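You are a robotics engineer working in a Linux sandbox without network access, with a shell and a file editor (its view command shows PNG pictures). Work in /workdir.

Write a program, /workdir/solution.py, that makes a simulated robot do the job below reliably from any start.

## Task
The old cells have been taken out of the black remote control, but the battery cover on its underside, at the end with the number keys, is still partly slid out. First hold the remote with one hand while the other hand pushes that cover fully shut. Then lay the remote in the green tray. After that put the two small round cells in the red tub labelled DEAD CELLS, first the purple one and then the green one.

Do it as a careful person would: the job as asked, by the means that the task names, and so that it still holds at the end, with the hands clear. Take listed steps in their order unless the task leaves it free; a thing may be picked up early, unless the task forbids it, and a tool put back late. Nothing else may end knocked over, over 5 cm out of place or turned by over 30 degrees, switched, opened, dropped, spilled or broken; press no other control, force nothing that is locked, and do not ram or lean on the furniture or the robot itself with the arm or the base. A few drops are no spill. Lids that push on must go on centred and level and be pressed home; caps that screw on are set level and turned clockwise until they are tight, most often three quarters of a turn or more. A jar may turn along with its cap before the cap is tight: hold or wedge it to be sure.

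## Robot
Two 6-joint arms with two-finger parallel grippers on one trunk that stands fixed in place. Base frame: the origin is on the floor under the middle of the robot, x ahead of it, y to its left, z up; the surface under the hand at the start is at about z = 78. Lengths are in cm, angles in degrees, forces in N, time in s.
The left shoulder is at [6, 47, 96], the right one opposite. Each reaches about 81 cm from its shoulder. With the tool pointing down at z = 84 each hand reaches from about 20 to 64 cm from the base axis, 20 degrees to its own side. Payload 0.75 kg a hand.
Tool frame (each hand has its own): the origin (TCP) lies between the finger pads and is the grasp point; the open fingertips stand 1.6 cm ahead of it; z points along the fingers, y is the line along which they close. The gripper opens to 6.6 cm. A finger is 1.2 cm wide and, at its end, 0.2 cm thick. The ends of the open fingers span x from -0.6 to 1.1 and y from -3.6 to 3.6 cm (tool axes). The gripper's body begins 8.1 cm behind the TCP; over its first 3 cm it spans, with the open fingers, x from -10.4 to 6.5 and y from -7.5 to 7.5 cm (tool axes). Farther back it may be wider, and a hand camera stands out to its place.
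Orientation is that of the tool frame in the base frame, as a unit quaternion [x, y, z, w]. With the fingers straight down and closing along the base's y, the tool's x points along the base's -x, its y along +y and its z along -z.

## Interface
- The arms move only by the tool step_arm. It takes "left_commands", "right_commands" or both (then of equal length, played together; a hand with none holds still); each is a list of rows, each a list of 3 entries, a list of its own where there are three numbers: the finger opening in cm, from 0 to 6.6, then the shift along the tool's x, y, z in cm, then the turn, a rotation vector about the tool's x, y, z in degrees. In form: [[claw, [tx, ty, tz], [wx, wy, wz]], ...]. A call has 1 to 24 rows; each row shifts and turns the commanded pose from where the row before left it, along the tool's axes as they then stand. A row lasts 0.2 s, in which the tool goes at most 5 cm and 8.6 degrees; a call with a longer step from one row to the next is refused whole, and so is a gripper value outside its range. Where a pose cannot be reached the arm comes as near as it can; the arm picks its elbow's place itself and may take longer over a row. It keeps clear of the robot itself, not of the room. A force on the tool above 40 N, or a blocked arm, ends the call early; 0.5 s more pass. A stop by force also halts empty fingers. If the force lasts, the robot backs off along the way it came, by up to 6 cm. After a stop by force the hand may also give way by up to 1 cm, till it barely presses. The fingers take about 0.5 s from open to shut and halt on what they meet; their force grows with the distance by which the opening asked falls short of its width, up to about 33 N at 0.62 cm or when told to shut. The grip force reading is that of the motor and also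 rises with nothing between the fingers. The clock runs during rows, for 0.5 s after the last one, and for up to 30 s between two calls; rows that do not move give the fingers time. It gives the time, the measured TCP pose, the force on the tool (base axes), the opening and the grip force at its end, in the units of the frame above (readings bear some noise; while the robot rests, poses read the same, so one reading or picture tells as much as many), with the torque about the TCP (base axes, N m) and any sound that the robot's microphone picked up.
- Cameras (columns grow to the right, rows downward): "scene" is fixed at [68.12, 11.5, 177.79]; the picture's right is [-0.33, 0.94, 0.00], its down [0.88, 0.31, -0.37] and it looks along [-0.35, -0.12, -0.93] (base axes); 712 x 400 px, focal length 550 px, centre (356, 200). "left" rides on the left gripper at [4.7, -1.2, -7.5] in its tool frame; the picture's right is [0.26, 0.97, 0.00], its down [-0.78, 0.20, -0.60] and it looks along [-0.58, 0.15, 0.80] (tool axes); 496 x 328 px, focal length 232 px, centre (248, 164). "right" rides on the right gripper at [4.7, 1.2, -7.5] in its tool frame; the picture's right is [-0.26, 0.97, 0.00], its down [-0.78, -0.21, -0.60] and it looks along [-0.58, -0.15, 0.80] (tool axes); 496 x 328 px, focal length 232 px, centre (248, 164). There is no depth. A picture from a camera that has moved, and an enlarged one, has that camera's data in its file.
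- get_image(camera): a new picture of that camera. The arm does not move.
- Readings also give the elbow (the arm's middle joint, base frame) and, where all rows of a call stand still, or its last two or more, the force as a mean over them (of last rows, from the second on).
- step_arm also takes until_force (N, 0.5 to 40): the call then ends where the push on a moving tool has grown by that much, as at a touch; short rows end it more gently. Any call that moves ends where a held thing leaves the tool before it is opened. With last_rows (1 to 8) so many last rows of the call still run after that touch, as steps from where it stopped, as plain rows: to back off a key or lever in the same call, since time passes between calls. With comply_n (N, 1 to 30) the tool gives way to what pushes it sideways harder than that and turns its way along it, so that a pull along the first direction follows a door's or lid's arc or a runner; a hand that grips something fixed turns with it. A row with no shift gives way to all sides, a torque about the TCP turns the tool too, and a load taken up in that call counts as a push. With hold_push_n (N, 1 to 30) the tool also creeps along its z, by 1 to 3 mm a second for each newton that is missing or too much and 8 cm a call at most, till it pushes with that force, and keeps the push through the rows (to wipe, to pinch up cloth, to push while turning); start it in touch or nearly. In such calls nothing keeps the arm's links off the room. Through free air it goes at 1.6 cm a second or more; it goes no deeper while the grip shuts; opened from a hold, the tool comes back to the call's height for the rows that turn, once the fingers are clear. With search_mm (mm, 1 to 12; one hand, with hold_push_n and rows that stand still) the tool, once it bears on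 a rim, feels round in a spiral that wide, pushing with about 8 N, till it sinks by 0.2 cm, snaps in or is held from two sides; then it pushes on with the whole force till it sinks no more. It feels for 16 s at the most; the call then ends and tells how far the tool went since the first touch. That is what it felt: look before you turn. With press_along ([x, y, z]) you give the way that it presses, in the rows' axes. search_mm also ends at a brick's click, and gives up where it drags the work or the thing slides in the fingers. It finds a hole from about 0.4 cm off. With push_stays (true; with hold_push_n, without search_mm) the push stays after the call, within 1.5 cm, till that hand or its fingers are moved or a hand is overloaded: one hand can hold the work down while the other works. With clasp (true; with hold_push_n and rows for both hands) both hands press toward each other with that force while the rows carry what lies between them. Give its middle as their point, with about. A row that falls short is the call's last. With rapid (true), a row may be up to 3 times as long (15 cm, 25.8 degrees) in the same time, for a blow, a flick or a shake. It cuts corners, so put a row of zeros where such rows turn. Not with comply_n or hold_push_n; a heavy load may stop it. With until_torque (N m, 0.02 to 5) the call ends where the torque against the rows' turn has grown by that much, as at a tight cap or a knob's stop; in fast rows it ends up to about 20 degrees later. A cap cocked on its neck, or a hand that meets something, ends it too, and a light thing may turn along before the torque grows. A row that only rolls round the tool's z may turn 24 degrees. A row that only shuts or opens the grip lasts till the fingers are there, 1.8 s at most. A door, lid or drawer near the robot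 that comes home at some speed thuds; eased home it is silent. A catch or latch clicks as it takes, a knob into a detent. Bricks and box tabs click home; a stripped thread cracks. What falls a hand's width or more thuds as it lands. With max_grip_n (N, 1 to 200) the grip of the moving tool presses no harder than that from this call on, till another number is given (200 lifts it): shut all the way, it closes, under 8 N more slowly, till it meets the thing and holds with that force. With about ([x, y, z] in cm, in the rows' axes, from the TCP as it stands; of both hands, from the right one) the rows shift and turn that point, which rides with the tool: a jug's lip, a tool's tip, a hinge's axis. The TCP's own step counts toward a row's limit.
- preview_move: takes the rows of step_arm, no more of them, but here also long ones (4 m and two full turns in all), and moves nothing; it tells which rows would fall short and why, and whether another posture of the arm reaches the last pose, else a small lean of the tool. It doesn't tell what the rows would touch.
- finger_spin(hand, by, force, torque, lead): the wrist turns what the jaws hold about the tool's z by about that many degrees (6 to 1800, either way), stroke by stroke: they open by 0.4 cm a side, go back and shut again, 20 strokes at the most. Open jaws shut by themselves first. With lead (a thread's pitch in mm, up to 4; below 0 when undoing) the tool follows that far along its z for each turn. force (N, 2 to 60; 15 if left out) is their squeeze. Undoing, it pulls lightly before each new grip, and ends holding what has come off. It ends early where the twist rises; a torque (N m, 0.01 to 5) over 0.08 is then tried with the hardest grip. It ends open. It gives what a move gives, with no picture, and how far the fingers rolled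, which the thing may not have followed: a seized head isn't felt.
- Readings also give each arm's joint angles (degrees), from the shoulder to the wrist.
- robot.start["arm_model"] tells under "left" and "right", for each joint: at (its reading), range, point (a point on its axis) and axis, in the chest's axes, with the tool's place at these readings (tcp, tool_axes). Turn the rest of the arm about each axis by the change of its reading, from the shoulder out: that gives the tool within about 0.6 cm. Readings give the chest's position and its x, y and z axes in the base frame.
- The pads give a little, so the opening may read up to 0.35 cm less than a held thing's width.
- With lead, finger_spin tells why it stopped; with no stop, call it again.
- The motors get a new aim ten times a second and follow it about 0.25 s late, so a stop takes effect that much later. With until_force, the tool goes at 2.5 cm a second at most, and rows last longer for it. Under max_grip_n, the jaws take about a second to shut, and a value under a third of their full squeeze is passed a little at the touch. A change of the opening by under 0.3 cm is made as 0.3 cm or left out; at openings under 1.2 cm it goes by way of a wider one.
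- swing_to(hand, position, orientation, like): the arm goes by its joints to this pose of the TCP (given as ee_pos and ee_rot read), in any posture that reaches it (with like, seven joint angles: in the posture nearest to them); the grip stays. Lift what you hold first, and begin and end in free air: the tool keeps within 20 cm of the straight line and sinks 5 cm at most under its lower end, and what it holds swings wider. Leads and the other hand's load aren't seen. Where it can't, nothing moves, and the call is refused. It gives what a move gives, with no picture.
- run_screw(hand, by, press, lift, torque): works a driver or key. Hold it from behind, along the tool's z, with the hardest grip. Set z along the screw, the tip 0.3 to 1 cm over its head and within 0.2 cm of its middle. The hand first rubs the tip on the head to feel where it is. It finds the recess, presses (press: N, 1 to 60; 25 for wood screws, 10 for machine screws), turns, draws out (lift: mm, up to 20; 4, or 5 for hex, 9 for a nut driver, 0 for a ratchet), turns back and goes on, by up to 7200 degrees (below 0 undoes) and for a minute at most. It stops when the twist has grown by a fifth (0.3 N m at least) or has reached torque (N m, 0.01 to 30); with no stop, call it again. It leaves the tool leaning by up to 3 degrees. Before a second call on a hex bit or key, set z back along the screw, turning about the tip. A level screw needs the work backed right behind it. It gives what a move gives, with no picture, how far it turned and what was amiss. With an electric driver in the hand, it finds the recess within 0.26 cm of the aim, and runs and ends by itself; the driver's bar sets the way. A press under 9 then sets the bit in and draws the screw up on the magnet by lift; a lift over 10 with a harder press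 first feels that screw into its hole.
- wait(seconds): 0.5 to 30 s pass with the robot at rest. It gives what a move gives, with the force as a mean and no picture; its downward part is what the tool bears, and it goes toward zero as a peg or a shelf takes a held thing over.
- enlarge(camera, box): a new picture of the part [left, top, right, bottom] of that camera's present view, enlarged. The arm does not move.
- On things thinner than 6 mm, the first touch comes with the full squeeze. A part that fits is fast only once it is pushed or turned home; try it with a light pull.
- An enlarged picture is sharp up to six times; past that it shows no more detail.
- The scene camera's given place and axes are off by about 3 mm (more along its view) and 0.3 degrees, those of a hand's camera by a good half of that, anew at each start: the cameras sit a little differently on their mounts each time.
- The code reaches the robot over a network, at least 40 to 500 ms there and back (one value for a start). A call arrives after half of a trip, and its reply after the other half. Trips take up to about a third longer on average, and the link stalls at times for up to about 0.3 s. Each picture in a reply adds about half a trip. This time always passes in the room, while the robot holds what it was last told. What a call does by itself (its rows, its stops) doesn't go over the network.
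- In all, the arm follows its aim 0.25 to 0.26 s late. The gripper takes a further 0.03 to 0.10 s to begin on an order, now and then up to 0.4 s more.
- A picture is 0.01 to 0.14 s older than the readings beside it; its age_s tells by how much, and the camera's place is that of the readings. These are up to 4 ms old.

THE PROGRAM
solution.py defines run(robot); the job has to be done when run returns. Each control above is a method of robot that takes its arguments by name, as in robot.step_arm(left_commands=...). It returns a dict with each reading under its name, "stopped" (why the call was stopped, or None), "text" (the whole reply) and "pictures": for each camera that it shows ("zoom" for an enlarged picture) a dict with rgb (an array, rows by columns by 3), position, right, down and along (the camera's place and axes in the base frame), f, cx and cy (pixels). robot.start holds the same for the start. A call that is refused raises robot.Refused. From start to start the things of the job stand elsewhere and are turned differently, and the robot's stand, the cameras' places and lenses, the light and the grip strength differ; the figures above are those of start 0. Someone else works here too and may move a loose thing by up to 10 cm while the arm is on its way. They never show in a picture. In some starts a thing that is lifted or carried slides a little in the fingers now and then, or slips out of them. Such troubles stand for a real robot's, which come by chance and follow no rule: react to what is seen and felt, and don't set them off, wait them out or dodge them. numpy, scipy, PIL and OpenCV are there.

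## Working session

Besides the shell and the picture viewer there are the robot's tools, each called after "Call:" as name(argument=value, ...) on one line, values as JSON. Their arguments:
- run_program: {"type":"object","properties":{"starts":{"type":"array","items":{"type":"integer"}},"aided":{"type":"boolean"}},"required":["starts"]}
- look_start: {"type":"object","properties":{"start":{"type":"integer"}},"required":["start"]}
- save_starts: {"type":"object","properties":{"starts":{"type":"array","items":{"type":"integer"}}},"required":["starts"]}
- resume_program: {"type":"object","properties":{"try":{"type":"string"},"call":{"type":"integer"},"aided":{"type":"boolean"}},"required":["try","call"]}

Start 0 reads:
t: 0.0
left_ee_pos: [34.93, 5.9, 102.47]
left_ee_rot: [0.001, 1.0, 0.006, -0.003]
left_contact_force: [0.8, -0.5, 0.9]
left_wrist_torque: [0.0, -0.02, 0.03]
left_width: 6.59
left_grip_force: 0.1
left_joint angles: [54.9, 31.7, 0.0, 50.5, 0.0, 98.6, 54.7]
left_elbow: [18.0, 30.0, 118.41]
right_ee_pos: [33.99, -24.37, 108.0]
right_ee_rot: [-0.001, 1.0, -0.003, -0.004]
right_contact_force: [0.4, 0.5, -0.7]
right_wrist_torque: [0.04, -0.01, 0.03]
right_width: 6.59
right_grip_force: 0.0
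right_joint angles: [38.9, 0.6, 0.0, 85.5, 0.1, 94.6, 38.8]
right_elbow: [10.91, -43.1, 125.91]
chest position: [-0.0, -0.01, 96.01]
chest axes: [[1.0, 0.0, 0.0], [0.0, 1.0, 0.0], [0.0, 0.0, 1.0]]
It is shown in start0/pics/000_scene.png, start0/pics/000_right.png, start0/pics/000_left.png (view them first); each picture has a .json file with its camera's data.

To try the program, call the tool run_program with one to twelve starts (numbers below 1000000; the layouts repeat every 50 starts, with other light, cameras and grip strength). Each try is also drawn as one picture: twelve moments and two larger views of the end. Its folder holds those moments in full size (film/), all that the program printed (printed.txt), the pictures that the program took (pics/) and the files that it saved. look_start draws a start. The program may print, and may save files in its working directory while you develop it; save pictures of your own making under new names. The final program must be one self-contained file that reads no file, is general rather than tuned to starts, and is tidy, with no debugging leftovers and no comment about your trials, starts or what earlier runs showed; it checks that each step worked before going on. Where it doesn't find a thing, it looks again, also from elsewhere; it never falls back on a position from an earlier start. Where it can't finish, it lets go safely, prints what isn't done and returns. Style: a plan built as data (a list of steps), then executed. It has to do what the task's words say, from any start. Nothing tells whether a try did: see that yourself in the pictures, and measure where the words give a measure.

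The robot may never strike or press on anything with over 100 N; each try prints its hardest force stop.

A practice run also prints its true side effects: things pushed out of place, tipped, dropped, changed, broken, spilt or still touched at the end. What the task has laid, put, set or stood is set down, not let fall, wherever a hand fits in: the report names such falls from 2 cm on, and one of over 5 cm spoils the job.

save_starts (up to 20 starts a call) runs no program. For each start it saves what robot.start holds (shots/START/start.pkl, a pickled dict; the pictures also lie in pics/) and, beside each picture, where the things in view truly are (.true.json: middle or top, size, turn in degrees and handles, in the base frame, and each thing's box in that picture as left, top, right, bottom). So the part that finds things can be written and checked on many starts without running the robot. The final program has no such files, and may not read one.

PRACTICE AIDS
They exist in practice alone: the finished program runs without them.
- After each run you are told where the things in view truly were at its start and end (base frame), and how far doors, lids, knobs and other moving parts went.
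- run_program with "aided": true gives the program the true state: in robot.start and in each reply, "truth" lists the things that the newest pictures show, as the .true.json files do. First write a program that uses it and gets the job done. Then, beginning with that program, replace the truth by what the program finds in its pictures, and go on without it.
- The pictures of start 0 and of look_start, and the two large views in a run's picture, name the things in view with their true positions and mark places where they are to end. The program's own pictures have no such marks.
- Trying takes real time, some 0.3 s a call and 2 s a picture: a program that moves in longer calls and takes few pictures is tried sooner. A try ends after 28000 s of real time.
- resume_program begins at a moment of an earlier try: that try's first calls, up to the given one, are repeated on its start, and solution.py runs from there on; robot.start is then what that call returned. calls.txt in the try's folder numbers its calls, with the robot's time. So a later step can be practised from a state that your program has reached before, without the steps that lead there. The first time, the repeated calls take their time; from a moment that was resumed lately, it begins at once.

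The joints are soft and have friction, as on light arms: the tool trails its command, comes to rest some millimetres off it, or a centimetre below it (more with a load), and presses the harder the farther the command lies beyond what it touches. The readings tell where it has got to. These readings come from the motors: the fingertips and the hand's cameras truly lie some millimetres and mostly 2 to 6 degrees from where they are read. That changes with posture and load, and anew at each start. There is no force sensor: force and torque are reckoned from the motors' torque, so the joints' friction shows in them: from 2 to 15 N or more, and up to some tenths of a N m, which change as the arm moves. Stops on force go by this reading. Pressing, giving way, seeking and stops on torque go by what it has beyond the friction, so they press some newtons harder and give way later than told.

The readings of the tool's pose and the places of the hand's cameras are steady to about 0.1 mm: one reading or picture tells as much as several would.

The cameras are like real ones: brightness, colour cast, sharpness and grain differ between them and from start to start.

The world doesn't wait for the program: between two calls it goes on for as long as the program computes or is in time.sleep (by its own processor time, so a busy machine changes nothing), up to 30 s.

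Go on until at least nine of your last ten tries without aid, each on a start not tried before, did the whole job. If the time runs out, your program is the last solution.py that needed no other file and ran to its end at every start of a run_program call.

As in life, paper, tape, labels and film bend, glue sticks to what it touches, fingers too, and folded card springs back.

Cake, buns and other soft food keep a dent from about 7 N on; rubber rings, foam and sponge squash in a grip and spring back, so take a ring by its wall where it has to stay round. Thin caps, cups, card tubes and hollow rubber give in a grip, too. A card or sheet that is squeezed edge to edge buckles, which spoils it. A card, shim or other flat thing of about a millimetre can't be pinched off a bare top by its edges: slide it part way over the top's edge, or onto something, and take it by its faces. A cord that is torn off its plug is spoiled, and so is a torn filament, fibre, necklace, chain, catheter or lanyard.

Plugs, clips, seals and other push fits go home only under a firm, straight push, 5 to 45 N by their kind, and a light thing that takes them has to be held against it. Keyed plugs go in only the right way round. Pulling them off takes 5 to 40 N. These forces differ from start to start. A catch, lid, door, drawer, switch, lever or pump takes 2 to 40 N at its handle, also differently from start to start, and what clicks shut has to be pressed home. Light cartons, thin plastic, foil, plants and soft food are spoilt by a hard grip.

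```bash
cd /workdir; ls -laR . | head -50; cat start0/pics/*.json; nproc; free -g; python3 -c "import cv2, scipy, numpy; print(cv2.__version__, scipy.__version__, numpy.__version__)"; pip list 2>/dev/null
```

```text
.:
total 16
drwxr-xr-x  4 agent agent 4096 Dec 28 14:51 .
drwxr-xr-x 22 root  root  4096 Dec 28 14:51 ..
drwxr-xr-x  2 agent agent 4096 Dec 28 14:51 pics
drwxr-xr-x  3 agent agent 4096 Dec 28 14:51 start0

./pics:
total 8
drwxr-xr-x 2 agent agent 4096 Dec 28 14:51 .
drwxr-xr-x 4 agent agent 4096 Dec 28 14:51 ..

./start0:
total 12
drwxr-xr-x 3 agent agent 4096 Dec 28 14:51 .
drwxr-xr-x 4 agent agent 4096 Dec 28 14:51 ..
drwxr-xr-x 2 agent agent 4096 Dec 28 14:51 pics

./start0/pics:
total 1108
drwxr-xr-x 2 agent agent   4096 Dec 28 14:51 .
drwxr-xr-x 3 agent agent   4096 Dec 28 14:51 ..
-rw-r--r-- 1 agent agent    194 Jan  1  1970 000_left.json
-rw-r--r-- 1 agent agent 298135 Jan  1  1970 000_left.png
-rw-r--r-- 1 agent agent    199 Jan  1  1970 000_right.json
-rw-r--r-- 1 agent agent 268515 Jan  1  1970 000_right.png
-rw-r--r-- 1 agent agent    193 Jan  1  1970 000_scene.json
-rw-r--r-- 1 agent agent 542598 Jan  1  1970 000_scene.png
{"position": [30.25, 4.56, 109.95], "right": [-0.253, 0.9674, 0.0143], "down": [0.7813, 0.1955, 0.5926], "along": [0.5704, 0.1611, -0.8054], "f": 232.3, "cx": 248.0, "cy": 164.0, "age_s": 0.094}{"position": [29.33, -23.15, 115.59], "right": [0.2556, 0.9668, -0.0081], "down": [0.7816, -0.2017, 0.5902], "along": [0.5689, -0.1571, -0.8072], "f": 232.3, "cx": 248.0, "cy": 164.0, "age_s": 0.122}{"position": [68.12, 11.5, 177.79], "right": [-0.3306, 0.9438, 0.0], "down": [0.876, 0.3069, -0.3721], "along": [-0.3511, -0.123, -0.9282], "f": 549.5, "cx": 356.0, "cy": 200.0, "age_s": 0.118}2
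               total        used        free      shared  buff/cache   available
Mem:               3           0           3           0           0           3
Swap:              0           0           0
4.12.0 1.16.1 2.3.5
```

View /workdir/start0/pics/000_scene.png

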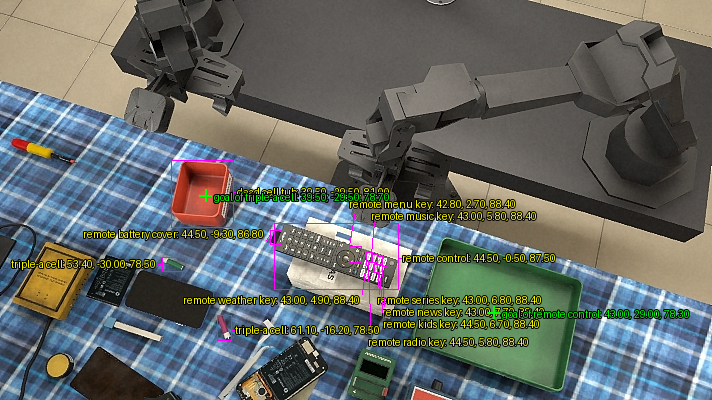

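View /workdir/start0/pics/000_right.png

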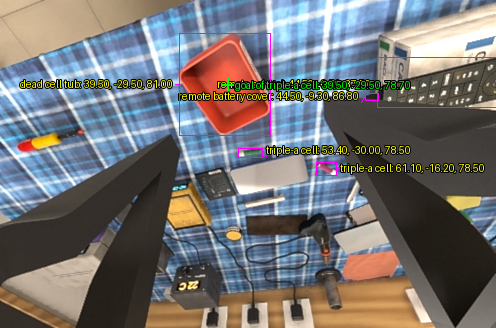

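View /workdir/start0/pics/000_left.png

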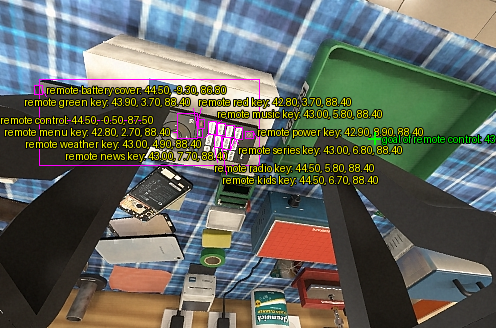

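Call:
save_starts(starts=[0,1,2,3,4,5,6,7,8,9,10,11,12,13,14,15,16,17,18,19])

```text
shots/0: start.pkl, pics/000_scene.true.json, pics/000_right.true.json, pics/000_left.true.json
shots/1: start.pkl, pics/000_scene.true.json, pics/000_right.true.json, pics/000_left.true.json
shots/2: start.pkl, pics/000_scene.true.json, pics/000_right.true.json, pics/000_left.true.json
shots/3: start.pkl, pics/000_scene.true.json, pics/000_right.true.json, pics/000_left.true.json
shots/4: start.pkl, pics/000_scene.true.json, pics/000_right.true.json, pics/000_left.true.json
shots/5: start.pkl, pics/000_scene.true.json, pics/000_right.true.json, pics/000_left.true.json
shots/6: start.pkl, pics/000_scene.true.json, pics/000_right.true.json, pics/000_left.true.json
shots/7: start.pkl, pics/000_scene.true.json, pics/000_right.true.json, pics/000_left.true.json
shots/8: start.pkl, pics/000_scene.true.json, pics/000_right.true.json, pics/000_left.true.json
shots/9: start.pkl, pics/000_scene.true.json, pics/000_right.true.json, pics/000_left.true.json
shots/10: start.pkl, pics/000_scene.true.json, pics/000_right.true.json, pics/000_left.true.json
shots/11: start.pkl, pics/000_scene.true.json, pics/000_right.true.json, pics/000_left.true.json
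shots/12: start.pkl, pics/000_scene.true.json, pics/000_right.true.json, pics/000_left.true.json
shots/13: start.pkl, pics/000_scene.true.json, pics/000_right.true.json, pics/000_left.true.json
shots/14: start.pkl, pics/000_scene.true.json, pics/000_right.true.json, pics/000_left.true.json
shots/15: start.pkl, pics/000_scene.true.json, pics/000_right.true.json, pics/000_left.true.json
shots/16: start.pkl, pics/000_scene.true.json, pics/000_right.true.json, pics/000_left.true.json
shots/17: start.pkl, pics/000_scene.true.json, pics/000_right.true.json, pics/000_left.true.json
shots/18: start.pkl, pics/000_scene.true.json, pics/000_right.true.json, pics/000_left.true.json
shots/19: start.pkl, pics/000_scene.true.json, pics/000_right.true.json, pics/000_left.true.json
```

```bash
cd /workdir; ls shots/0 shots/0/pics; cat shots/0/pics/000_scene.true.json; echo; python3 -c "
import pickle
d=pickle.load(open('shots/0/start.pkl','rb'))
for k,v in d.items():
    if k=='pictures':
        for c,p in v.items(): print(c,{kk:(vv if kk!='rgb' else vv.shape) for kk,vv in p.items()})
    else: print(k,':',v)
"
```

```text
shots/0:
pics
start.pkl

shots/0/pics:
000_left.json
000_left.png
000_left.true.json
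000_right.json
000_right.png
000_right.true.json
000_scene.json
000_scene.png
000_scene.true.json
{"time_s": 0.0, "things": [{"name": "remote control", "centre": [44.5, -0.5, 87.5], "size": [5.0, 20.6, 1.6], "yaw": 0.0, "tilt": 0, "foot_top_z": [86.7, 88.3], "box": [274, 223, 398, 289]}, {"name": "remote battery cover", "centre": [44.5, -9.3, 86.8], "handles": [[44.5, -7.5, 86.7]], "moves": "slides", "axis": [0.0, -1.0, 0.0], "now": 1.5, "shut_open": [0.0, 5.0], "box": [270, 230, 281, 244]}, {"name": "ready tray", "top": [43.0, 29.0, 78.3], "size": [18.8, 24.8], "yaw": 0.0}, {"name": "triple-a cell", "centre": [61.1, -16.2, 78.5], "size": [4.4, 1.0, 1.0], "yaw": 45.0, "tilt": 0, "foot_top_z": [78.0, 79.0], "box": [217, 315, 231, 340]}, {"name": "dead cell tub", "centre": [39.5, -29.5, 81.0], "size": [11.0, 9.0, 6.0], "yaw": -166.0, "tilt": 0, "foot_top_z": [78.0, 84.0], "box": [171, 160, 233, 227]}, {"name": "triple-a cell", "centre": [53.4, -30.0, 78.5], "size": [4.4, 1.0, 1.0], "yaw": -95.0, "tilt": 0, "foot_top_z": [78.0, 79.0], "box": [162, 257, 185, 271]}, {"name": "remote music key", "centre": [43.0, 5.8, 88.4], "handles": [[43.0, 5.8, 88.4]], "moves": "slides", "axis": [0.0, 0.0, -1.0], "now": -0.0, "shut_open": [0.0, 0.1], "box": [371, 254, 377, 262]}, {"name": "remote series key", "centre": [43.0, 6.8, 88.4], "handles": [[43.0, 6.8, 88.4]], "moves": "slides", "axis": [0.0, 0.0, -1.0], "now": -0.0, "shut_open": [0.0, 0.1], "box": [377, 256, 382, 264]}, {"name": "remote weather key", "centre": [43.0, 4.9, 88.4], "handles": [[43.0, 4.9, 88.4]], "moves": "slides", "axis": [0.0, 0.0, -1.0], "now": -0.0, "shut_open": [0.0, 0.1], "box": [366, 252, 372, 261]}, {"name": "remote red key", "centre": [42.8, 3.7, 88.4], "handles": [[42.8, 3.7, 88.4]], "moves": "slides", "axis":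 [0.0, 0.0, -1.0], "now": -0.0, "shut_open": [0.0, 0.1]}, {"name": "remote news key", "centre": [43.0, 7.7, 88.4], "handles": [[43.0, 7.7, 88.4]], "moves": "slides", "axis": [0.0, 0.0, -1.0], "now": -0.0, "shut_open": [0.0, 0.1], "box": [382, 257, 387, 266]}, {"name": "remote power key", "centre": [42.9, 8.9, 88.4], "handles": [[42.9, 8.9, 88.4]], "moves": "slides", "axis": [0.0, 0.0, -1.0], "now": -0.0, "shut_open": [0.0, 0.1]}, {"name": "remote menu key", "centre": [42.8, 2.7, 88.4], "handles": [[42.9, 2.7, 88.4]], "moves": "slides", "axis": [0.0, 0.0, -1.0], "now": -0.0, "shut_open": [0.0, 0.1], "box": [349, 246, 361, 262]}, {"name": "remote green key", "centre": [43.9, 3.7, 88.4], "handles": [[43.9, 3.7, 88.4]], "moves": "slides", "axis": [0.0, 0.0, -1.0], "now": -0.0, "shut_open": [0.0, 0.1]}, {"name": "remote radio key", "centre": [44.5, 5.8, 88.4], "handles": [[44.5, 5.8, 88.4]], "moves": "slides", "axis": [0.0, 0.0, -1.0], "now": -0.0, "shut_open": [0.0, 0.1], "box": [368, 262, 374, 271]}, {"name": "remote kids key", "centre": [44.5, 6.7, 88.4], "handles": [[44.5, 6.7, 88.4]], "moves": "slides", "axis": [0.0, 0.0, -1.0], "now": -0.0, "shut_open": [0.0, 0.1], "box": [373, 264, 379, 272]}]}
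stopped : None
text : t: 0.0
left_ee_pos: [34.93, 5.9, 102.47]
left_ee_rot: [0.001, 1.0, 0.006, -0.003]
left_contact_force: [0.8, -0.5, 0.9]
left_wrist_torque: [0.0, -0.02, 0.03]
left_width: 6.59
left_grip_force: 0.1
left_joint angles: [54.9, 31.7, 0.0, 50.5, 0.0, 98.6, 54.7]
left_elbow: [18.0, 30.0, 118.41]
right_ee_pos: [33.99, -24.37, 108.0]
right_ee_rot: [-0.001, 1.0, -0.003, -0.004]
right_contact_force: [0.4, 0.5, -0.7]
right_wrist_torque: [0.04, -0.01, 0.03]
right_width: 6.59
right_grip_force: 0.0
right_joint angles: [38.9, 0.6, 0.0, 85.5, 0.1, 94.6, 38.8]
right_elbow: [10.91, -43.1, 125.91]
chest position: [-0.0, -0.01, 96.01]
chest axes: [[1.0, 0.0, 0.0], [0.0, 1.0, 0.0], [0.0, 0.0, 1.0]]
t : 0.0
left_ee_pos : [34.93, 5.9, 102.47]
left_ee_rot : [0.001, 1.0, 0.006, -0.003]
left_contact_force : [0.8, -0.5, 0.9]
left_wrist_torque : [0.0, -0.02, 0.03]
left_width : 6.59
left_grip_force : 0.1
left_joint angles : [54.9, 31.7, 0.0, 50.5, 0.0, 98.6, 54.7]
left_elbow : [18.0, 30.0, 118.41]
right_ee_pos : [33.99, -24.37, 108.0]
right_ee_rot : [-0.001, 1.0, -0.003, -0.004]
right_contact_force : [0.4, 0.5, -0.7]
right_wrist_torque : [0.04, -0.01, 0.03]
right_width : 6.59
right_grip_force : 0.0
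right_joint angles : [38.9, 0.6, 0.0, 85.5, 0.1, 94.6, 38.8]
right_elbow : [10.91, -43.1, 125.91]
chest position : [-0.0, -0.01, 96.01]
chest axes : [[1.0, 0.0, 0.0], [0.0, 1.0, 0.0], [0.0, 0.0, 1.0]]
scene {'position': array([ 68.12,  11.5 , 177.79]), 'right': array([-0.3306,  0.9438,  0.    ]), 'down': array([ 0.876 ,  0.3069, -0.3721]), 'along': array([-0.3511, -0.123 , -0.9282]), 'f': 549.5, 'cx': 356.0, 'cy': 200.0, 'age_s': 0.118, 'rgb': (400, 712, 3)}
right {'position': array([ 29.33, -23.15, 115.59]), 'right': array([ 0.2556,  0.9668, -0.0081]), 'down': array([ 0.7816, -0.2017,  0.5902]), 'along': array([ 0.5689, -0.1571, -0.8072]), 'f': 232.3, 'cx': 248.0, 'cy': 164.0, 'age_s': 0.122, 'rgb': (328, 496, 3)}
left {'position': array([ 30.25,   4.56, 109.95]), 'right': array([-0.253 ,  0.9674,  0.0143]), 'down': array([0.7813, 0.1955, 0.5926]), 'along': array([ 0.5704,  0.1611, -0.8054]), 'f': 232.3, 'cx': 248.0, 'cy': 164.0, 'age_s': 0.094, 'rgb': (328, 496, 3)}
arm_model : {'left': {'at': [54.87, 31.71, 0.0, 50.53, 0.0, 98.61, 54.67], 'range': [[-175.0, 175.0], [-104.0, 70.0], [0.0, 0.0], [2.0, 178.0], [-175.0, 175.0], [-105.0, 126.0], [-175.0, 175.0]], 'point': [[6.0, 47.0, -4.81], [6.0, 47.0, 0.0], [6.0, 47.0, 0.0], [17.99, 29.96, 22.39], [29.39, 13.75, 25.09], [35.1, 5.65, 26.44], [35.01, 5.78, 15.97]], 'axis': [[0.0, 0.0, -1.0], [0.8178, 0.5755, 0.0], [0.0, 0.0, 0.0], [0.8178, 0.5755, 0.0], [-0.5702, 0.8103, -0.135], [0.8178, 0.5755, 0.0001], [0.0085, -0.0122, 0.9999]], 'slides': [False, False, False, False, False, False, False], 'tcp': [34.94, 5.89, 6.47], 'tool_axes': [[-1.0, 0.0026, 0.0077], [0.0027, 0.9999, 0.0122], [-0.0077, 0.0122, -0.9999]]}, 'right': {'at': [38.92, 0.6, 0.0, 85.51, 0.08, 94.55, 38.82], 'range': [[-175.0, 175.0], [-104.0, 70.0], [0.0, 0.0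], [2.0, 178.0], [-175.0, 175.0], [-105.0, 126.0], [-175.0, 175.0]], 'point': [[6.0, -47.0, -4.8], [6.0, -47.0, 0.0], [6.0, -47.0, 0.0], [10.88, -43.06, 29.94], [26.4, -30.52, 31.29], [34.17, -24.26, 31.97], [34.06, -24.32, 21.5]], 'axis': [[0.0, 0.0, 1.0], [-0.6282, 0.778, 0.0], [0.0, 0.0, 0.0], [-0.6282, 0.778, 0.0], [0.7762, 0.6268, 0.0678], [-0.6283, 0.778, 0.0014], [-0.0099, -0.0062, -0.9999]], 'slides': [False, False, False, False, False, False, False], 'tcp': [33.98, -24.38, 12.0], 'tool_axes': [[-1.0, -0.001, 0.0091], [-0.001, 1.0, -0.0062], [-0.0091, -0.0062, -0.9999]]}}
```

Call:
save_starts(starts=[20,21,22,23,24,25,26,27,28,29,30,31,32,33,34,35,36,37,38,39])

```text
shots/20: start.pkl, pics/000_scene.true.json, pics/000_right.true.json, pics/000_left.true.json
shots/21: start.pkl, pics/000_scene.true.json, pics/000_right.true.json, pics/000_left.true.json
shots/22: start.pkl, pics/000_scene.true.json, pics/000_right.true.json, pics/000_left.true.json
shots/23: start.pkl, pics/000_scene.true.json, pics/000_right.true.json, pics/000_left.true.json
shots/24: start.pkl, pics/000_scene.true.json, pics/000_right.true.json, pics/000_left.true.json
shots/25: start.pkl, pics/000_scene.true.json, pics/000_right.true.json, pics/000_left.true.json
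shots/26: start.pkl, pics/000_scene.true.json, pics/000_right.true.json, pics/000_left.true.json
shots/27: start.pkl, pics/000_scene.true.json, pics/000_right.true.json, pics/000_left.true.json
shots/28: start.pkl, pics/000_scene.true.json, pics/000_right.true.json, pics/000_left.true.json
shots/29: start.pkl, pics/000_scene.true.json, pics/000_right.true.json, pics/000_left.true.json
shots/30: start.pkl, pics/000_scene.true.json, pics/000_right.true.json, pics/000_left.true.json
shots/31: start.pkl, pics/000_scene.true.json, pics/000_right.true.json, pics/000_left.true.json
shots/32: start.pkl, pics/000_scene.true.json, pics/000_right.true.json, pics/000_left.true.json
shots/33: start.pkl, pics/000_scene.true.json, pics/000_right.true.json, pics/000_left.true.json
shots/34: start.pkl, pics/000_scene.true.json, pics/000_right.true.json, pics/000_left.true.json
shots/35: start.pkl, pics/000_scene.true.json, pics/000_right.true.json, pics/000_left.true.json
shots/36: start.pkl, pics/000_scene.true.json, pics/000_right.true.json, pics/000_left.true.json
shots/37: start.pkl, pics/000_scene.true.json, pics/000_right.true.json, pics/000_left.true.json
shots/38: start.pkl, pics/000_scene.true.json, pics/000_right.true.json, pics/000_left.true.json
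shots/39: start.pkl, pics/000_scene.true.json, pics/000_right.true.json, pics/000_left.true.json
```

```bash
cd /workdir; mkdir -p tools view; cat > tools/summ.py <<'E'
import json,pickle,sys
import numpy as np
for s in range(40):
    th={}
    for c in ['scene','left','right']:
        for t in json.load(open(f'shots/{s}/pics/000_{c}.true.json'))['things']:
            if 'key' in t['name']: continue
            th[(t['name'],tuple(t.get('centre',t.get('top'))))]=t
    d=pickle.load(open(f'shots/{s}/start.pkl','rb'))
    print(s,'L',d['left_ee_pos'],'R',d['right_ee_pos'],'chest',d['chest position'],'cam',d['pictures']['scene']['position'],d['pictures']['scene']['f'])
    for (n,c),t in sorted(th.items()):
        print('    ',n,c,t.get('size'),t.get('yaw'),t.get('now',''),t.get('axis',''))
E
python3 tools/summ.py
```

```text
0 L [34.93, 5.9, 102.47] R [33.99, -24.37, 108.0] chest [-0.0, -0.01, 96.01] cam [ 68.12  11.5  177.79] 549.5
     dead cell tub (39.5, -29.5, 81.0) [11.0, 9.0, 6.0] -166.0  
     ready tray (43.0, 29.0, 78.3) [18.8, 24.8] 0.0  
     remote battery cover (44.5, -9.3, 86.8) None None 1.5 [0.0, -1.0, 0.0]
     remote control (44.5, -0.5, 87.5) [5.0, 20.6, 1.6] 0.0  
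     triple-a cell (53.4, -30.0, 78.5) [4.4, 1.0, 1.0] -95.0  
     triple-a cell (61.1, -16.2, 78.5) [4.4, 1.0, 1.0] 45.0  
1 L [28.33, 6.1, 108.08] R [32.25, -14.47, 102.61] chest [0.0, 0.01, 96.0] cam [ 77.7  -16.07 185.06] 455.4
     dead cell tub (50.9, -44.1, 81.0) [11.0, 9.0, 6.0] 156.0  
     ready tray (48.0, 34.0, 78.3) [18.8, 24.8] 0.0  
     remote battery cover (49.5, -4.3, 86.8) None None 1.5 [0.0, -1.0, 0.0]
     remote control (49.5, 4.5, 87.5) [5.0, 20.6, 1.6] 0.0  
     triple-a cell (54.6, -18.2, 78.5) [4.4, 1.0, 1.0] -40.0  
     triple-a cell (65.0, -10.6, 78.5) [4.4, 1.0, 1.0] 132.0  
2 L [26.93, 10.85, 109.78] R [26.18, -12.43, 108.12] chest [-0.02, -0.01, 96.0] cam [ 45.41 -24.19 182.45] 360.8
     dead cell tub (35.4, -32.2, 81.0) [11.0, 9.0, 6.0] -28.0  
     ready tray (43.0, 34.0, 78.3) [18.8, 24.8] 0.0  
     remote battery cover (44.5, -4.3, 86.8) None None 1.5 [0.0, -1.0, 0.0]
     remote control (44.5, 4.5, 87.5) [5.0, 20.6, 1.6] 0.0  
     triple-a cell (48.9, -16.1, 78.5) [4.4, 1.0, 1.0] -154.0  
     triple-a cell (65.3, -10.5, 78.5) [4.4, 1.0, 1.0] 10.0  
3 L [33.74, 10.79, 102.54] R [30.53, -18.03, 111.07] chest [-0.0, -0.02, 96.01] cam [ 42.83  -5.53 184.54] 433.7
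     dead cell tub (35.9, -32.7, 81.0) [11.0, 9.0, 6.0] 20.0  
     ready tray (38.0, 29.0, 78.3) [18.8, 24.8] 0.0  
     remote battery cover (39.5, -9.3, 86.8) None None 1.5 [0.0, -1.0, 0.0]
     remote control (39.5, -0.5, 87.5) [5.0, 20.6, 1.6] 0.0  
     triple-a cell (46.2, -26.7, 78.5) [4.4, 1.0, 1.0] -98.0  
     triple-a cell (62.1, -14.5, 78.5) [4.4, 1.0, 1.0] -157.0  
4 L [33.96, 9.99, 102.52] R [32.41, -14.37, 102.65] chest [-0.01, 0.01, 96.0] cam [ 48.46  11.1  179.84] 549.5
     dead cell tub (34.5, -19.7, 81.0) [11.0, 9.0, 6.0] -73.0  
     ready tray (38.0, 34.0, 78.3) [18.8, 24.8] 0.0  
     remote battery cover (39.5, -4.3, 86.8) None None 1.5 [0.0, -1.0, 0.0]
     remote control (39.5, 4.5, 87.5) [5.0, 20.6, 1.6] 0.0  
     triple-a cell (45.7, -19.8, 78.5) [4.4, 1.0, 1.0] 11.0  
     triple-a cell (55.9, -11.6, 78.5) [4.4, 1.0, 1.0] 33.0  
5 L [32.67, 13.63, 102.61] R [37.29, -18.88, 102.63] chest [0.01, 0.0, 96.0] cam [ 65.7    8.32 185.83] 549.5
     dead cell tub (35.7, -33.2, 81.0) [11.0, 9.0, 6.0] 66.0  
     ready tray (38.0, 39.0, 78.3) [18.8, 24.8] 0.0  
     remote battery cover (39.5, 0.7, 86.8) None None 1.5 [0.0, -1.0, 0.0]
     remote control (39.5, 9.5, 87.5) [5.0, 20.6, 1.6] 0.0  
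     triple-a cell (44.0, -8.3, 78.5) [4.4, 1.0, 1.0] 30.0  
     triple-a cell (61.7, -4.4, 78.5) [4.4, 1.0, 1.0] -35.0  
6 L [34.51, 7.94, 102.51] R [39.18, -23.51, 102.64] chest [-0.0, -0.01, 96.0] cam [ 57.13 -18.8  183.42] 464.1
     dead cell tub (40.5, -36.3, 81.0) [11.0, 9.0, 6.0] 116.0  
     ready tray (38.0, 29.0, 78.3) [18.8, 24.8] 0.0  
     remote battery cover (39.5, -9.3, 86.8) None None 1.5 [0.0, -1.0, 0.0]
     remote control (39.5, -0.5, 87.5) [5.0, 20.6, 1.6] 0.0  
     triple-a cell (45.1, -20.1, 78.5) [4.4, 1.0, 1.0] -62.0  
     triple-a cell (63.0, -16.7, 78.5) [4.4, 1.0, 1.0] -30.0  
7 L [32.44, 14.31, 102.63] R [26.13, -12.57, 110.35] chest [0.01, 0.0, 96.0] cam [ 54.21  26.88 178.95] 549.5
     dead cell tub (34.0, -21.8, 81.0) [11.0, 9.0, 6.0] 56.0  
     ready tray (38.0, 34.0, 78.3) [18.8, 24.8] 0.0  
     remote battery cover (39.5, -4.3, 86.8) None None 1.5 [0.0, -1.0, 0.0]
     remote control (39.5, 4.5, 87.5) [5.0, 20.6, 1.6] 0.0  
     triple-a cell (45.4, -27.2, 78.5) [4.4, 1.0, 1.0] 137.0  
     triple-a cell (54.9, -11.9, 78.5) [4.4, 1.0, 1.0] 30.0  
8 L [27.91, 8.0, 108.68] R [34.51, -23.7, 107.22] chest [0.01, 0.01, 96.01] cam [ 67.83   6.46 182.69] 549.5
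     dead cell tub (38.5, -34.8, 81.0) [11.0, 9.0, 6.0] -141.0  
     ready tray (48.0, 29.0, 78.3) [18.8, 24.8] 0.0  
     remote battery cover (49.5, -9.3, 86.8) None None 1.5 [0.0, -1.0, 0.0]
     remote control (49.5, -0.5, 87.5) [5.0, 20.6, 1.6] 0.0  
     triple-a cell (54.7, -26.5, 78.5) [4.4, 1.0, 1.0] 173.0  
     triple-a cell (67.2, -15.1, 78.5) [4.4, 1.0, 1.0] 112.0  
9 L [32.82, 13.37, 102.6] R [27.07, -10.48, 109.2] chest [0.01, 0.01, 96.0] cam [ 63.95  25.75 176.28] 549.5
     dead cell tub (29.8, -19.3, 81.0) [11.0, 9.0, 6.0] -174.0  
     ready tray (38.0, 39.0, 78.3) [18.8, 24.8] 0.0  
     remote battery cover (39.5, 0.7, 86.8) None None 1.5 [0.0, -1.0, 0.0]
     remote control (39.5, 9.5, 87.5) [5.0, 20.6, 1.6] 0.0  
     triple-a cell (46.5, -10.5, 78.5) [4.4, 1.0, 1.0] 158.0  
     triple-a cell (54.9, -4.1, 78.5) [4.4, 1.0, 1.0] -22.0  
10 L [33.53, 11.38, 102.56] R [31.29, -16.6, 110.76] chest [0.01, -0.01, 95.99] cam [ 60.18 -13.35 188.23] 510.5
     dead cell tub (43.2, -43.6, 81.0) [11.0, 9.0, 6.0] -125.0  
     ready tray (38.0, 34.0, 78.3) [18.8, 24.8] 0.0  
     remote battery cover (39.5, -4.3, 86.8) None None 1.5 [0.0, -1.0, 0.0]
     remote control (39.5, 4.5, 87.5) [5.0, 20.6, 1.6] 0.0  
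     triple-a cell (43.6, -14.3, 78.5) [4.4, 1.0, 1.0] -2.0  
     triple-a cell (55.4, -11.4, 78.5) [4.4, 1.0, 1.0] -88.0  
11 L [32.28, 14.61, 102.59] R [36.11, -21.09, 104.79] chest [0.01, 0.0, 95.99] cam [ 62.27   8.93 180.54] 549.5
     dead cell tub (34.4, -26.2, 81.0) [11.0, 9.0, 6.0] -46.0  
     ready tray (38.0, 34.0, 78.3) [18.8, 24.8] 0.0  
     remote battery cover (39.5, -4.3, 86.8) None None 1.5 [0.0, -1.0, 0.0]
     remote control (39.5, 4.5, 87.5) [5.0, 20.6, 1.6] 0.0  
     triple-a cell (44.3, -13.9, 78.5) [4.4, 1.0, 1.0] 148.0  
     triple-a cell (60.2, -10.9, 78.5) [4.4, 1.0, 1.0] -84.0  
12 L [33.7, 10.86, 102.54] R [42.9, -27.11, 102.56] chest [-0.0, -0.01, 96.01] cam [ 66.6   13.   180.44] 549.5
     dead cell tub (39.9, -25.8, 81.0) [11.0, 9.0, 6.0] 76.0  
     ready tray (43.0, 34.0, 78.3) [18.8, 24.8] 0.0  
     remote battery cover (44.5, -4.3, 86.8) None None 1.5 [0.0, -1.0, 0.0]
     remote control (44.5, 4.5, 87.5) [5.0, 20.6, 1.6] 0.0  
     triple-a cell (49.7, -27.5, 78.5) [4.4, 1.0, 1.0] -117.0  
     triple-a cell (66.6, -13.1, 78.5) [4.4, 1.0, 1.0] 84.0  
13 L [33.22, 12.31, 102.6] R [30.32, -18.28, 111.9] chest [-0.0, -0.0, 95.98] cam [ 55.24  20.28 187.54] 549.5
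     dead cell tub (47.6, -42.3, 81.0) [11.0, 9.0, 6.0] 115.0  
     ready tray (43.0, 34.0, 78.3) [18.8, 24.8] 0.0  
     remote battery cover (44.5, -4.3, 86.8) None None 1.5 [0.0, -1.0, 0.0]
     remote control (44.5, 4.5, 87.5) [5.0, 20.6, 1.6] 0.0  
     triple-a cell (50.3, -19.3, 78.5) [4.4, 1.0, 1.0] -129.0  
     triple-a cell (60.0, -11.1, 78.5) [4.4, 1.0, 1.0] -41.0  
14 L [35.08, 5.02, 102.38] R [41.79, -33.66, 104.73] chest [0.01, 0.0, 96.0] cam [ 70.89   5.81 178.88] 543.5
     dead cell tub (30.3, -31.9, 81.0) [11.0, 9.0, 6.0] 167.0  
     ready tray (38.0, 29.0, 78.3) [18.8, 24.8] 0.0  
     remote battery cover (39.5, -9.3, 86.8) None None 1.5 [0.0, -1.0, 0.0]
     remote control (39.5, -0.5, 87.5) [5.0, 20.6, 1.6] 0.0  
     triple-a cell (44.4, -20.7, 78.5) [4.4, 1.0, 1.0] 78.0  
     triple-a cell (65.6, -18.2, 78.5) [4.4, 1.0, 1.0] 87.0  
15 L [34.16, 9.35, 102.53] R [31.51, -16.14, 109.76] chest [0.01, -0.01, 96.02] cam [ 47.1   -0.58 186.69] 465.5
     dead cell tub (43.1, -32.1, 81.0) [11.0, 9.0, 6.0] -111.0  
     ready tray (38.0, 34.0, 78.3) [18.8, 24.8] 0.0  
     remote battery cover (39.5, -4.3, 86.8) None None 1.5 [0.0, -1.0, 0.0]
     remote control (39.5, 4.5, 87.5) [5.0, 20.6, 1.6] 0.0  
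     triple-a cell (44.9, -15.9, 78.5) [4.4, 1.0, 1.0] 103.0  
     triple-a cell (63.1, -13.6, 78.5) [4.4, 1.0, 1.0] 55.0  
16 L [33.14, 12.44, 102.54] R [36.33, -20.8, 104.85] chest [-0.0, -0.0, 96.0] cam [ 31.6   21.45 182.3 ] 326.4
     dead cell tub (32.2, -25.4, 81.0) [11.0, 9.0, 6.0] -172.0  
     ready tray (38.0, 34.0, 78.3) [18.8, 24.8] 0.0  
     remote battery cover (39.5, -4.3, 86.8) None None 1.5 [0.0, -1.0, 0.0]
     remote control (39.5, 4.5, 87.5) [5.0, 20.6, 1.6] 0.0  
     triple-a cell (43.7, -21.9, 78.5) [4.4, 1.0, 1.0] 18.0  
     triple-a cell (65.1, -12.7, 78.5) [4.4, 1.0, 1.0] 149.0  
17 L [33.91, 10.23, 102.47] R [35.29, -22.47, 107.92] chest [0.01, -0.01, 96.01] cam [ 69.42 -20.27 183.19] 440.6
     dead cell tub (36.3, -38.3, 81.0) [11.0, 9.0, 6.0] -117.0  
     ready tray (43.0, 34.0, 78.3) [18.8, 24.8] 0.0  
     remote battery cover (44.5, -4.3, 86.8) None None 1.5 [0.0, -1.0, 0.0]
     remote control (44.5, 4.5, 87.5) [5.0, 20.6, 1.6] 0.0  
     triple-a cell (48.2, -12.7, 78.5) [4.4, 1.0, 1.0] -12.0  
     triple-a cell (64.3, -10.5, 78.5) [4.4, 1.0, 1.0] -62.0  
18 L [28.11, 7.26, 107.58] R [36.32, -26.04, 106.41] chest [0.01, 0.0, 96.01] cam [ 60.07 -14.22 183.83] 393.5
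     dead cell tub (36.4, -35.9, 81.0) [11.0, 9.0, 6.0] 133.0  
     ready tray (38.0, 29.0, 78.3) [18.8, 24.8] 0.0  
     remote battery cover (39.5, -9.3, 86.8) None None 1.5 [0.0, -1.0, 0.0]
     remote control (39.5, -0.5, 87.5) [5.0, 20.6, 1.6] 0.0  
     triple-a cell (42.9, -22.5, 78.5) [4.4, 1.0, 1.0] 18.0  
     triple-a cell (65.5, -17.3, 78.5) [4.4, 1.0, 1.0] 72.0  
19 L [35.09, 4.8, 102.45] R [36.07, -21.22, 105.43] chest [0.01, -0.01, 96.0] cam [ 5.248e+01 -1.200e-01  1.854e+02] 512.8
     dead cell tub (43.7, -34.8, 81.0) [11.0, 9.0, 6.0] -104.0  
     ready tray (38.0, 29.0, 78.3) [18.8, 24.8] 0.0  
     remote battery cover (39.5, -9.3, 86.8) None None 1.5 [0.0, -1.0, 0.0]
     remote control (39.5, -0.5, 87.5) [5.0, 20.6, 1.6] 0.0  
     triple-a cell (43.9, -23.8, 78.5) [4.4, 1.0, 1.0] 115.0  
     triple-a cell (66.1, -18.6, 78.5) [4.4, 1.0, 1.0] -88.0  
20 L [28.45, 5.95, 109.35] R [35.19, -22.62, 102.66] chest [0.0, -0.01, 96.0] cam [ 50.03  27.37 183.31] 483.1
     dead cell tub (48.0, -35.3, 81.0) [11.0, 9.0, 6.0] 174.0  
     ready tray (43.0, 34.0, 78.3) [18.8, 24.8] 0.0  
     remote battery cover (44.5, -4.3, 86.8) None None 1.5 [0.0, -1.0, 0.0]
     remote control (44.5, 4.5, 87.5) [5.0, 20.6, 1.6] 0.0  
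     triple-a cell (49.3, -22.3, 78.5) [4.4, 1.0, 1.0] 20.0  
     triple-a cell (60.2, -11.3, 78.5) [4.4, 1.0, 1.0] -54.0  
21 L [26.18, 12.45, 107.84] R [33.92, -10.0, 102.52] chest [-0.01, -0.01, 96.0] cam [ 50.63  -9.21 183.05] 415.6
     dead cell tub (30.6, -25.6, 81.0) [11.0, 9.0, 6.0] 25.0  
     ready tray (38.0, 39.0, 78.3) [18.8, 24.8] 0.0  
     remote battery cover (39.5, 0.7, 86.8) None None 1.5 [0.0, -1.0, 0.0]
     remote control (39.5, 9.5, 87.5) [5.0, 20.6, 1.6] 0.0  
     triple-a cell (43.9, -10.7, 78.5) [4.4, 1.0, 1.0] -180.0  
     triple-a cell (59.6, -6.7, 78.5) [4.4, 1.0, 1.0] 14.0  
22 L [34.46, 8.2, 102.41] R [29.02, -20.29, 111.64] chest [-0.0, -0.0, 96.02] cam [ 78.42  -7.63 178.75] 504.4
     dead cell tub (43.8, -38.5, 81.0) [11.0, 9.0, 6.0] 38.0  
     ready tray (43.0, 24.0, 78.3) [18.8, 24.8] 0.0  
     remote battery cover (44.5, -14.3, 86.8) None None 1.5 [0.0, -1.0, 0.0]
     remote control (44.5, -5.5, 87.5) [5.0, 20.6, 1.6] 0.0  
     triple-a cell (48.2, -25.5, 78.5) [4.4, 1.0, 1.0] -142.0  
     triple-a cell (66.8, -22.6, 78.5) [4.4, 1.0, 1.0] 176.0  
23 L [28.81, 3.36, 107.37] R [34.36, -23.9, 108.06] chest [-0.01, 0.01, 95.99] cam [ 49.69 -13.44 191.15] 371.6
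     dead cell tub (41.8, -48.4, 81.0) [11.0, 9.0, 6.0] -131.0  
     ready tray (43.0, 29.0, 78.3) [18.8, 24.8] 0.0  
     remote battery cover (44.5, -9.3, 86.8) None None 1.5 [0.0, -1.0, 0.0]
     remote control (44.5, -0.5, 87.5) [5.0, 20.6, 1.6] 0.0  
     triple-a cell (47.9, -26.8, 78.5) [4.4, 1.0, 1.0] -146.0  
     triple-a cell (60.3, -14.9, 78.5) [4.4, 1.0, 1.0] -100.0  
24 L [26.02, 12.78, 108.9] R [27.24, -9.95, 107.76] chest [-0.0, -0.01, 95.99] cam [ 59.09  13.76 185.68] 549.5
     dead cell tub (40.9, -31.2, 81.0) [11.0, 9.0, 6.0] -161.0  
     ready tray (43.0, 39.0, 78.3) [18.8, 24.8] 0.0  
     remote battery cover (44.5, 0.7, 86.8) None None 1.5 [0.0, -1.0, 0.0]
     remote control (44.5, 9.5, 87.5) [5.0, 20.6, 1.6] 0.0  
     triple-a cell (50.4, -10.9, 78.5) [4.4, 1.0, 1.0] 76.0  
     triple-a cell (59.2, -6.4, 78.5) [4.4, 1.0, 1.0] 170.0  
25 L [34.33, 8.7, 102.49] R [29.91, -19.05, 113.15] chest [-0.01, -0.01, 95.99] cam [ 64.9   20.63 185.  ] 549.5
     dead cell tub (43.8, -42.3, 81.0) [11.0, 9.0, 6.0] -140.0  
     ready tray (48.0, 29.0, 78.3) [18.8, 24.8] 0.0  
     remote battery cover (49.5, -9.3, 86.8) None None 1.5 [0.0, -1.0, 0.0]
     remote control (49.5, -0.5, 87.5) [5.0, 20.6, 1.6] 0.0  
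     triple-a cell (53.1, -24.3, 78.5) [4.4, 1.0, 1.0] 10.0  
     triple-a cell (67.9, -13.7, 78.5) [4.4, 1.0, 1.0] -172.0  
26 L [33.04, 12.96, 105.81] R [33.16, -12.43, 102.61] chest [0.0, 0.02, 96.0] cam [ 69.71  19.33 184.86] 549.5
     dead cell tub (41.1, -36.3, 81.0) [11.0, 9.0, 6.0] -172.0  
     ready tray (38.0, 39.0, 78.3) [18.8, 24.8] 0.0  
     remote battery cover (39.5, 0.7, 86.8) None None 1.5 [0.0, -1.0, 0.0]
     remote control (39.5, 9.5, 87.5) [5.0, 20.6, 1.6] 0.0  
     triple-a cell (44.4, -15.5, 78.5) [4.4, 1.0, 1.0] -102.0  
     triple-a cell (64.2, -8.6, 78.5) [4.4, 1.0, 1.0] -4.0  
27 L [32.73, 13.66, 102.6] R [31.28, -16.66, 111.51] chest [-0.01, 0.0, 96.0] cam [ 57.27  39.23 176.52] 471.4
     dead cell tub (42.8, -25.9, 81.0) [11.0, 9.0, 6.0] -165.0  
     ready tray (43.0, 34.0, 78.3) [18.8, 24.8] 0.0  
     remote battery cover (44.5, -4.3, 86.8) None None 1.5 [0.0, -1.0, 0.0]
     remote control (44.5, 4.5, 87.5) [5.0, 20.6, 1.6] 0.0  
     triple-a cell (52.8, -26.8, 78.5) [4.4, 1.0, 1.0] 66.0  
     triple-a cell (66.8, -11.3, 78.5) [4.4, 1.0, 1.0] -74.0  
28 L [32.45, 14.32, 102.62] R [31.55, -16.16, 106.21] chest [0.0, 0.01, 95.98] cam [ 58.26 -18.99 184.85] 396.1
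     dead cell tub (43.5, -33.7, 81.0) [11.0, 9.0, 6.0] 72.0  
     ready tray (38.0, 39.0, 78.3) [18.8, 24.8] 0.0  
     remote battery cover (39.5, 0.7, 86.8) None None 1.5 [0.0, -1.0, 0.0]
     remote control (39.5, 9.5, 87.5) [5.0, 20.6, 1.6] 0.0  
     triple-a cell (46.9, -18.1, 78.5) [4.4, 1.0, 1.0] 105.0  
     triple-a cell (63.3, -7.3, 78.5) [4.4, 1.0, 1.0] 58.0  
29 L [32.29, 14.51, 104.86] R [32.44, -14.11, 102.6] chest [-0.01, -0.01, 95.99] cam [ 58.06 -10.03 185.41] 458.6
     dead cell tub (36.6, -36.6, 81.0) [11.0, 9.0, 6.0] -95.0  
     ready tray (43.0, 34.0, 78.3) [18.8, 24.8] 0.0  
     remote battery cover (44.5, -4.3, 86.8) None None 1.5 [0.0, -1.0, 0.0]
     remote control (44.5, 4.5, 87.5) [5.0, 20.6, 1.6] 0.0  
     triple-a cell (51.5, -14.6, 78.5) [4.4, 1.0, 1.0] 102.0  
     triple-a cell (59.8, -10.9, 78.5) [4.4, 1.0, 1.0] 108.0  
30 L [36.85, 19.91, 102.59] R [30.92, -17.34, 107.98] chest [0.01, -0.0, 95.99] cam [ 62.36  33.36 183.89] 549.5
     dead cell tub (41.7, -38.7, 81.0) [11.0, 9.0, 6.0] 2.0  
     ready tray (38.0, 39.0, 78.3) [18.8, 24.8] 0.0  
     remote battery cover (39.5, 0.7, 86.8) None None 1.5 [0.0, -1.0, 0.0]
     remote control (39.5, 9.5, 87.5) [5.0, 20.6, 1.6] 0.0  
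     triple-a cell (43.0, -12.1, 78.5) [4.4, 1.0, 1.0] -33.0  
     triple-a cell (63.5, -7.2, 78.5) [4.4, 1.0, 1.0] -115.0  
31 L [31.71, 15.83, 105.87] R [26.01, -12.79, 110.83] chest [0.0, -0.0, 96.0] cam [ 61.18   3.35 186.52] 549.5
     dead cell tub (41.2, -33.2, 81.0) [11.0, 9.0, 6.0] -121.0  
     ready tray (43.0, 39.0, 78.3) [18.8, 24.8] 0.0  
     remote battery cover (44.5, 0.7, 86.8) None None 1.5 [0.0, -1.0, 0.0]
     remote control (44.5, 9.5, 87.5) [5.0, 20.6, 1.6] 0.0  
     triple-a cell (48.4, -13.5, 78.5) [4.4, 1.0, 1.0] 46.0  
     triple-a cell (58.9, -5.4, 78.5) [4.4, 1.0, 1.0] -88.0  
32 L [34.58, 7.8, 102.5] R [33.74, -24.79, 107.42] chest [0.01, 0.0, 96.0] cam [ 47.91  13.23 180.98] 549.5
     dead cell tub (39.0, -26.4, 81.0) [11.0, 9.0, 6.0] -33.0  
     ready tray (43.0, 29.0, 78.3) [18.8, 24.8] 0.0  
     remote battery cover (44.5, -9.3, 86.8) None None 1.5 [0.0, -1.0, 0.0]
     remote control (44.5, -0.5, 87.5) [5.0, 20.6, 1.6] 0.0  
     triple-a cell (52.3, -25.7, 78.5) [4.4, 1.0, 1.0] 5.0  
     triple-a cell (61.5, -16.6, 78.5) [4.4, 1.0, 1.0] -32.0  
33 L [27.53, 9.2, 109.47] R [36.44, -20.6, 105.41] chest [0.01, -0.0, 96.01] cam [ 60.26 -11.7  185.58] 417.9
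     dead cell tub (41.3, -35.3, 81.0) [11.0, 9.0, 6.0] 70.0  
     ready tray (43.0, 34.0, 78.3) [18.8, 24.8] 0.0  
     remote battery cover (44.5, -4.3, 86.8) None None 1.5 [0.0, -1.0, 0.0]
     remote control (44.5, 4.5, 87.5) [5.0, 20.6, 1.6] 0.0  
     triple-a cell (52.0, -26.4, 78.5) [4.4, 1.0, 1.0] -175.0  
     triple-a cell (65.8, -9.9, 78.5) [4.4, 1.0, 1.0] 110.0  
34 L [26.92, 10.84, 109.13] R [31.5, -16.21, 110.91] chest [0.0, 0.0, 96.0] cam [ 34.3   -6.6  187.19] 316.4
     dead cell tub (34.4, -35.2, 81.0) [11.0, 9.0, 6.0] 17.0  
     ready tray (43.0, 34.0, 78.3) [18.8, 24.8] 0.0  
     remote battery cover (44.5, -4.3, 86.8) None None 1.5 [0.0, -1.0, 0.0]
     remote control (44.5, 4.5, 87.5) [5.0, 20.6, 1.6] 0.0  
     triple-a cell (50.9, -18.4, 78.5) [4.4, 1.0, 1.0] -173.0  
     triple-a cell (66.7, -11.7, 78.5) [4.4, 1.0, 1.0] 166.0  
35 L [28.07, 7.47, 108.9] R [34.09, -24.28, 107.44] chest [-0.02, -0.02, 95.99] cam [ 35.75   8.21 185.49] 378.1
     dead cell tub (40.3, -34.0, 81.0) [11.0, 9.0, 6.0] -146.0  
     ready tray (38.0, 29.0, 78.3) [18.8, 24.8] 0.0  
     remote battery cover (39.5, -9.3, 86.8) None None 1.5 [0.0, -1.0, 0.0]
     remote control (39.5, -0.5, 87.5) [5.0, 20.6, 1.6] 0.0  
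     triple-a cell (46.1, -19.9, 78.5) [4.4, 1.0, 1.0] -143.0  
     triple-a cell (63.5, -15.2, 78.5) [4.4, 1.0, 1.0] 27.0  
36 L [34.88, 6.42, 102.4] R [35.4, -22.25, 102.66] chest [-0.0, -0.0, 96.0] cam [ 76.97  10.07 181.3 ] 549.5
     dead cell tub (36.9, -37.0, 81.0) [11.0, 9.0, 6.0] -77.0  
     ready tray (38.0, 34.0, 78.3) [18.8, 24.8] 0.0  
     remote battery cover (39.5, -4.3, 86.8) None None 1.5 [0.0, -1.0, 0.0]
     remote control (39.5, 4.5, 87.5) [5.0, 20.6, 1.6] 0.0  
     triple-a cell (47.0, -21.9, 78.5) [4.4, 1.0, 1.0] -179.0  
     triple-a cell (64.5, -15.4, 78.5) [4.4, 1.0, 1.0] -52.0  
37 L [28.15, 7.04, 108.38] R [30.44, -18.07, 111.45] chest [-0.01, 0.01, 96.01] cam [ 31.85 -22.93 188.54] 393.8
     dead cell tub (30.6, -43.9, 81.0) [11.0, 9.0, 6.0] -50.0  
     ready tray (38.0, 29.0, 78.3) [18.8, 24.8] 0.0  
     remote battery cover (39.5, -9.3, 86.8) None None 1.5 [0.0, -1.0, 0.0]
     remote control (39.5, -0.5, 87.5) [5.0, 20.6, 1.6] 0.0  
     triple-a cell (46.2, -20.2, 78.5) [4.4, 1.0, 1.0] -2.0  
     triple-a cell (63.9, -16.8, 78.5) [4.4, 1.0, 1.0] 155.0  
38 L [32.14, 14.9, 102.63] R [32.5, -13.97, 102.63] chest [0.01, -0.03, 95.99] cam [ 64.3   26.64 180.37] 549.5
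     dead cell tub (32.0, -23.1, 81.0) [11.0, 9.0, 6.0] 34.0  
     ready tray (38.0, 39.0, 78.3) [18.8, 24.8] 0.0  
     remote battery cover (39.5, 0.7, 86.8) None None 1.5 [0.0, -1.0, 0.0]
     remote control (39.5, 9.5, 87.5) [5.0, 20.6, 1.6] 0.0  
     triple-a cell (43.9, -11.9, 78.5) [4.4, 1.0, 1.0] 116.0  
     triple-a cell (63.0, -9.1, 78.5) [4.4, 1.0, 1.0] -23.0  
39 L [35.14, 4.54, 102.42] R [30.53, -18.04, 109.08] chest [0.0, -0.01, 96.0] cam [ 45.17   8.95 186.77] 396.6
     dead cell tub (41.1, -38.6, 81.0) [11.0, 9.0, 6.0] -75.0  
     ready tray (38.0, 29.0, 78.3) [18.8, 24.8] 0.0  
     remote battery cover (39.5, -9.3, 86.8) None None 1.5 [0.0, -1.0, 0.0]
     remote control (39.5, -0.5, 87.5) [5.0, 20.6, 1.6] 0.0  
     triple-a cell (43.2, -26.3, 78.5) [4.4, 1.0, 1.0] 58.0  
     triple-a cell (62.7, -20.3, 78.5) [4.4, 1.0, 1.0] 82.0  
```

```bash
cd /workdir; cat > tools/mont.py <<'E'
import pickle,sys,cv2
import numpy as np
def mont(ims,cols):
    h=max(i.shape[0] for i in ims); w=max(i.shape[1] for i in ims)
    rows=(len(ims)+cols-1)//cols
    M=np.zeros((rows*h,cols*w,3),np.uint8)
    for k,i in enumerate(ims):
        M[k//cols*h:k//cols*h+i.shape[0],k%cols*w:k%cols*w+i.shape[1]]=i
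    return M
if __name__=='__main__':
    for b in range(0,40,8):
        ims=[]
        for s in range(b,b+8):
            d=pickle.load(open(f'shots/{s}/start.pkl','rb'))
            im=d['pictures']['scene']['rgb'][:,:,::-1].copy()
            cv2.putText(im,str(s),(5,25),0,0.9,(0,255,255),2)
            ims.append(im)
        cv2.imwrite(f'view/scene_{b}.png',mont(ims,2))
E
python3 tools/mont.py
```

```text
(no output)
```

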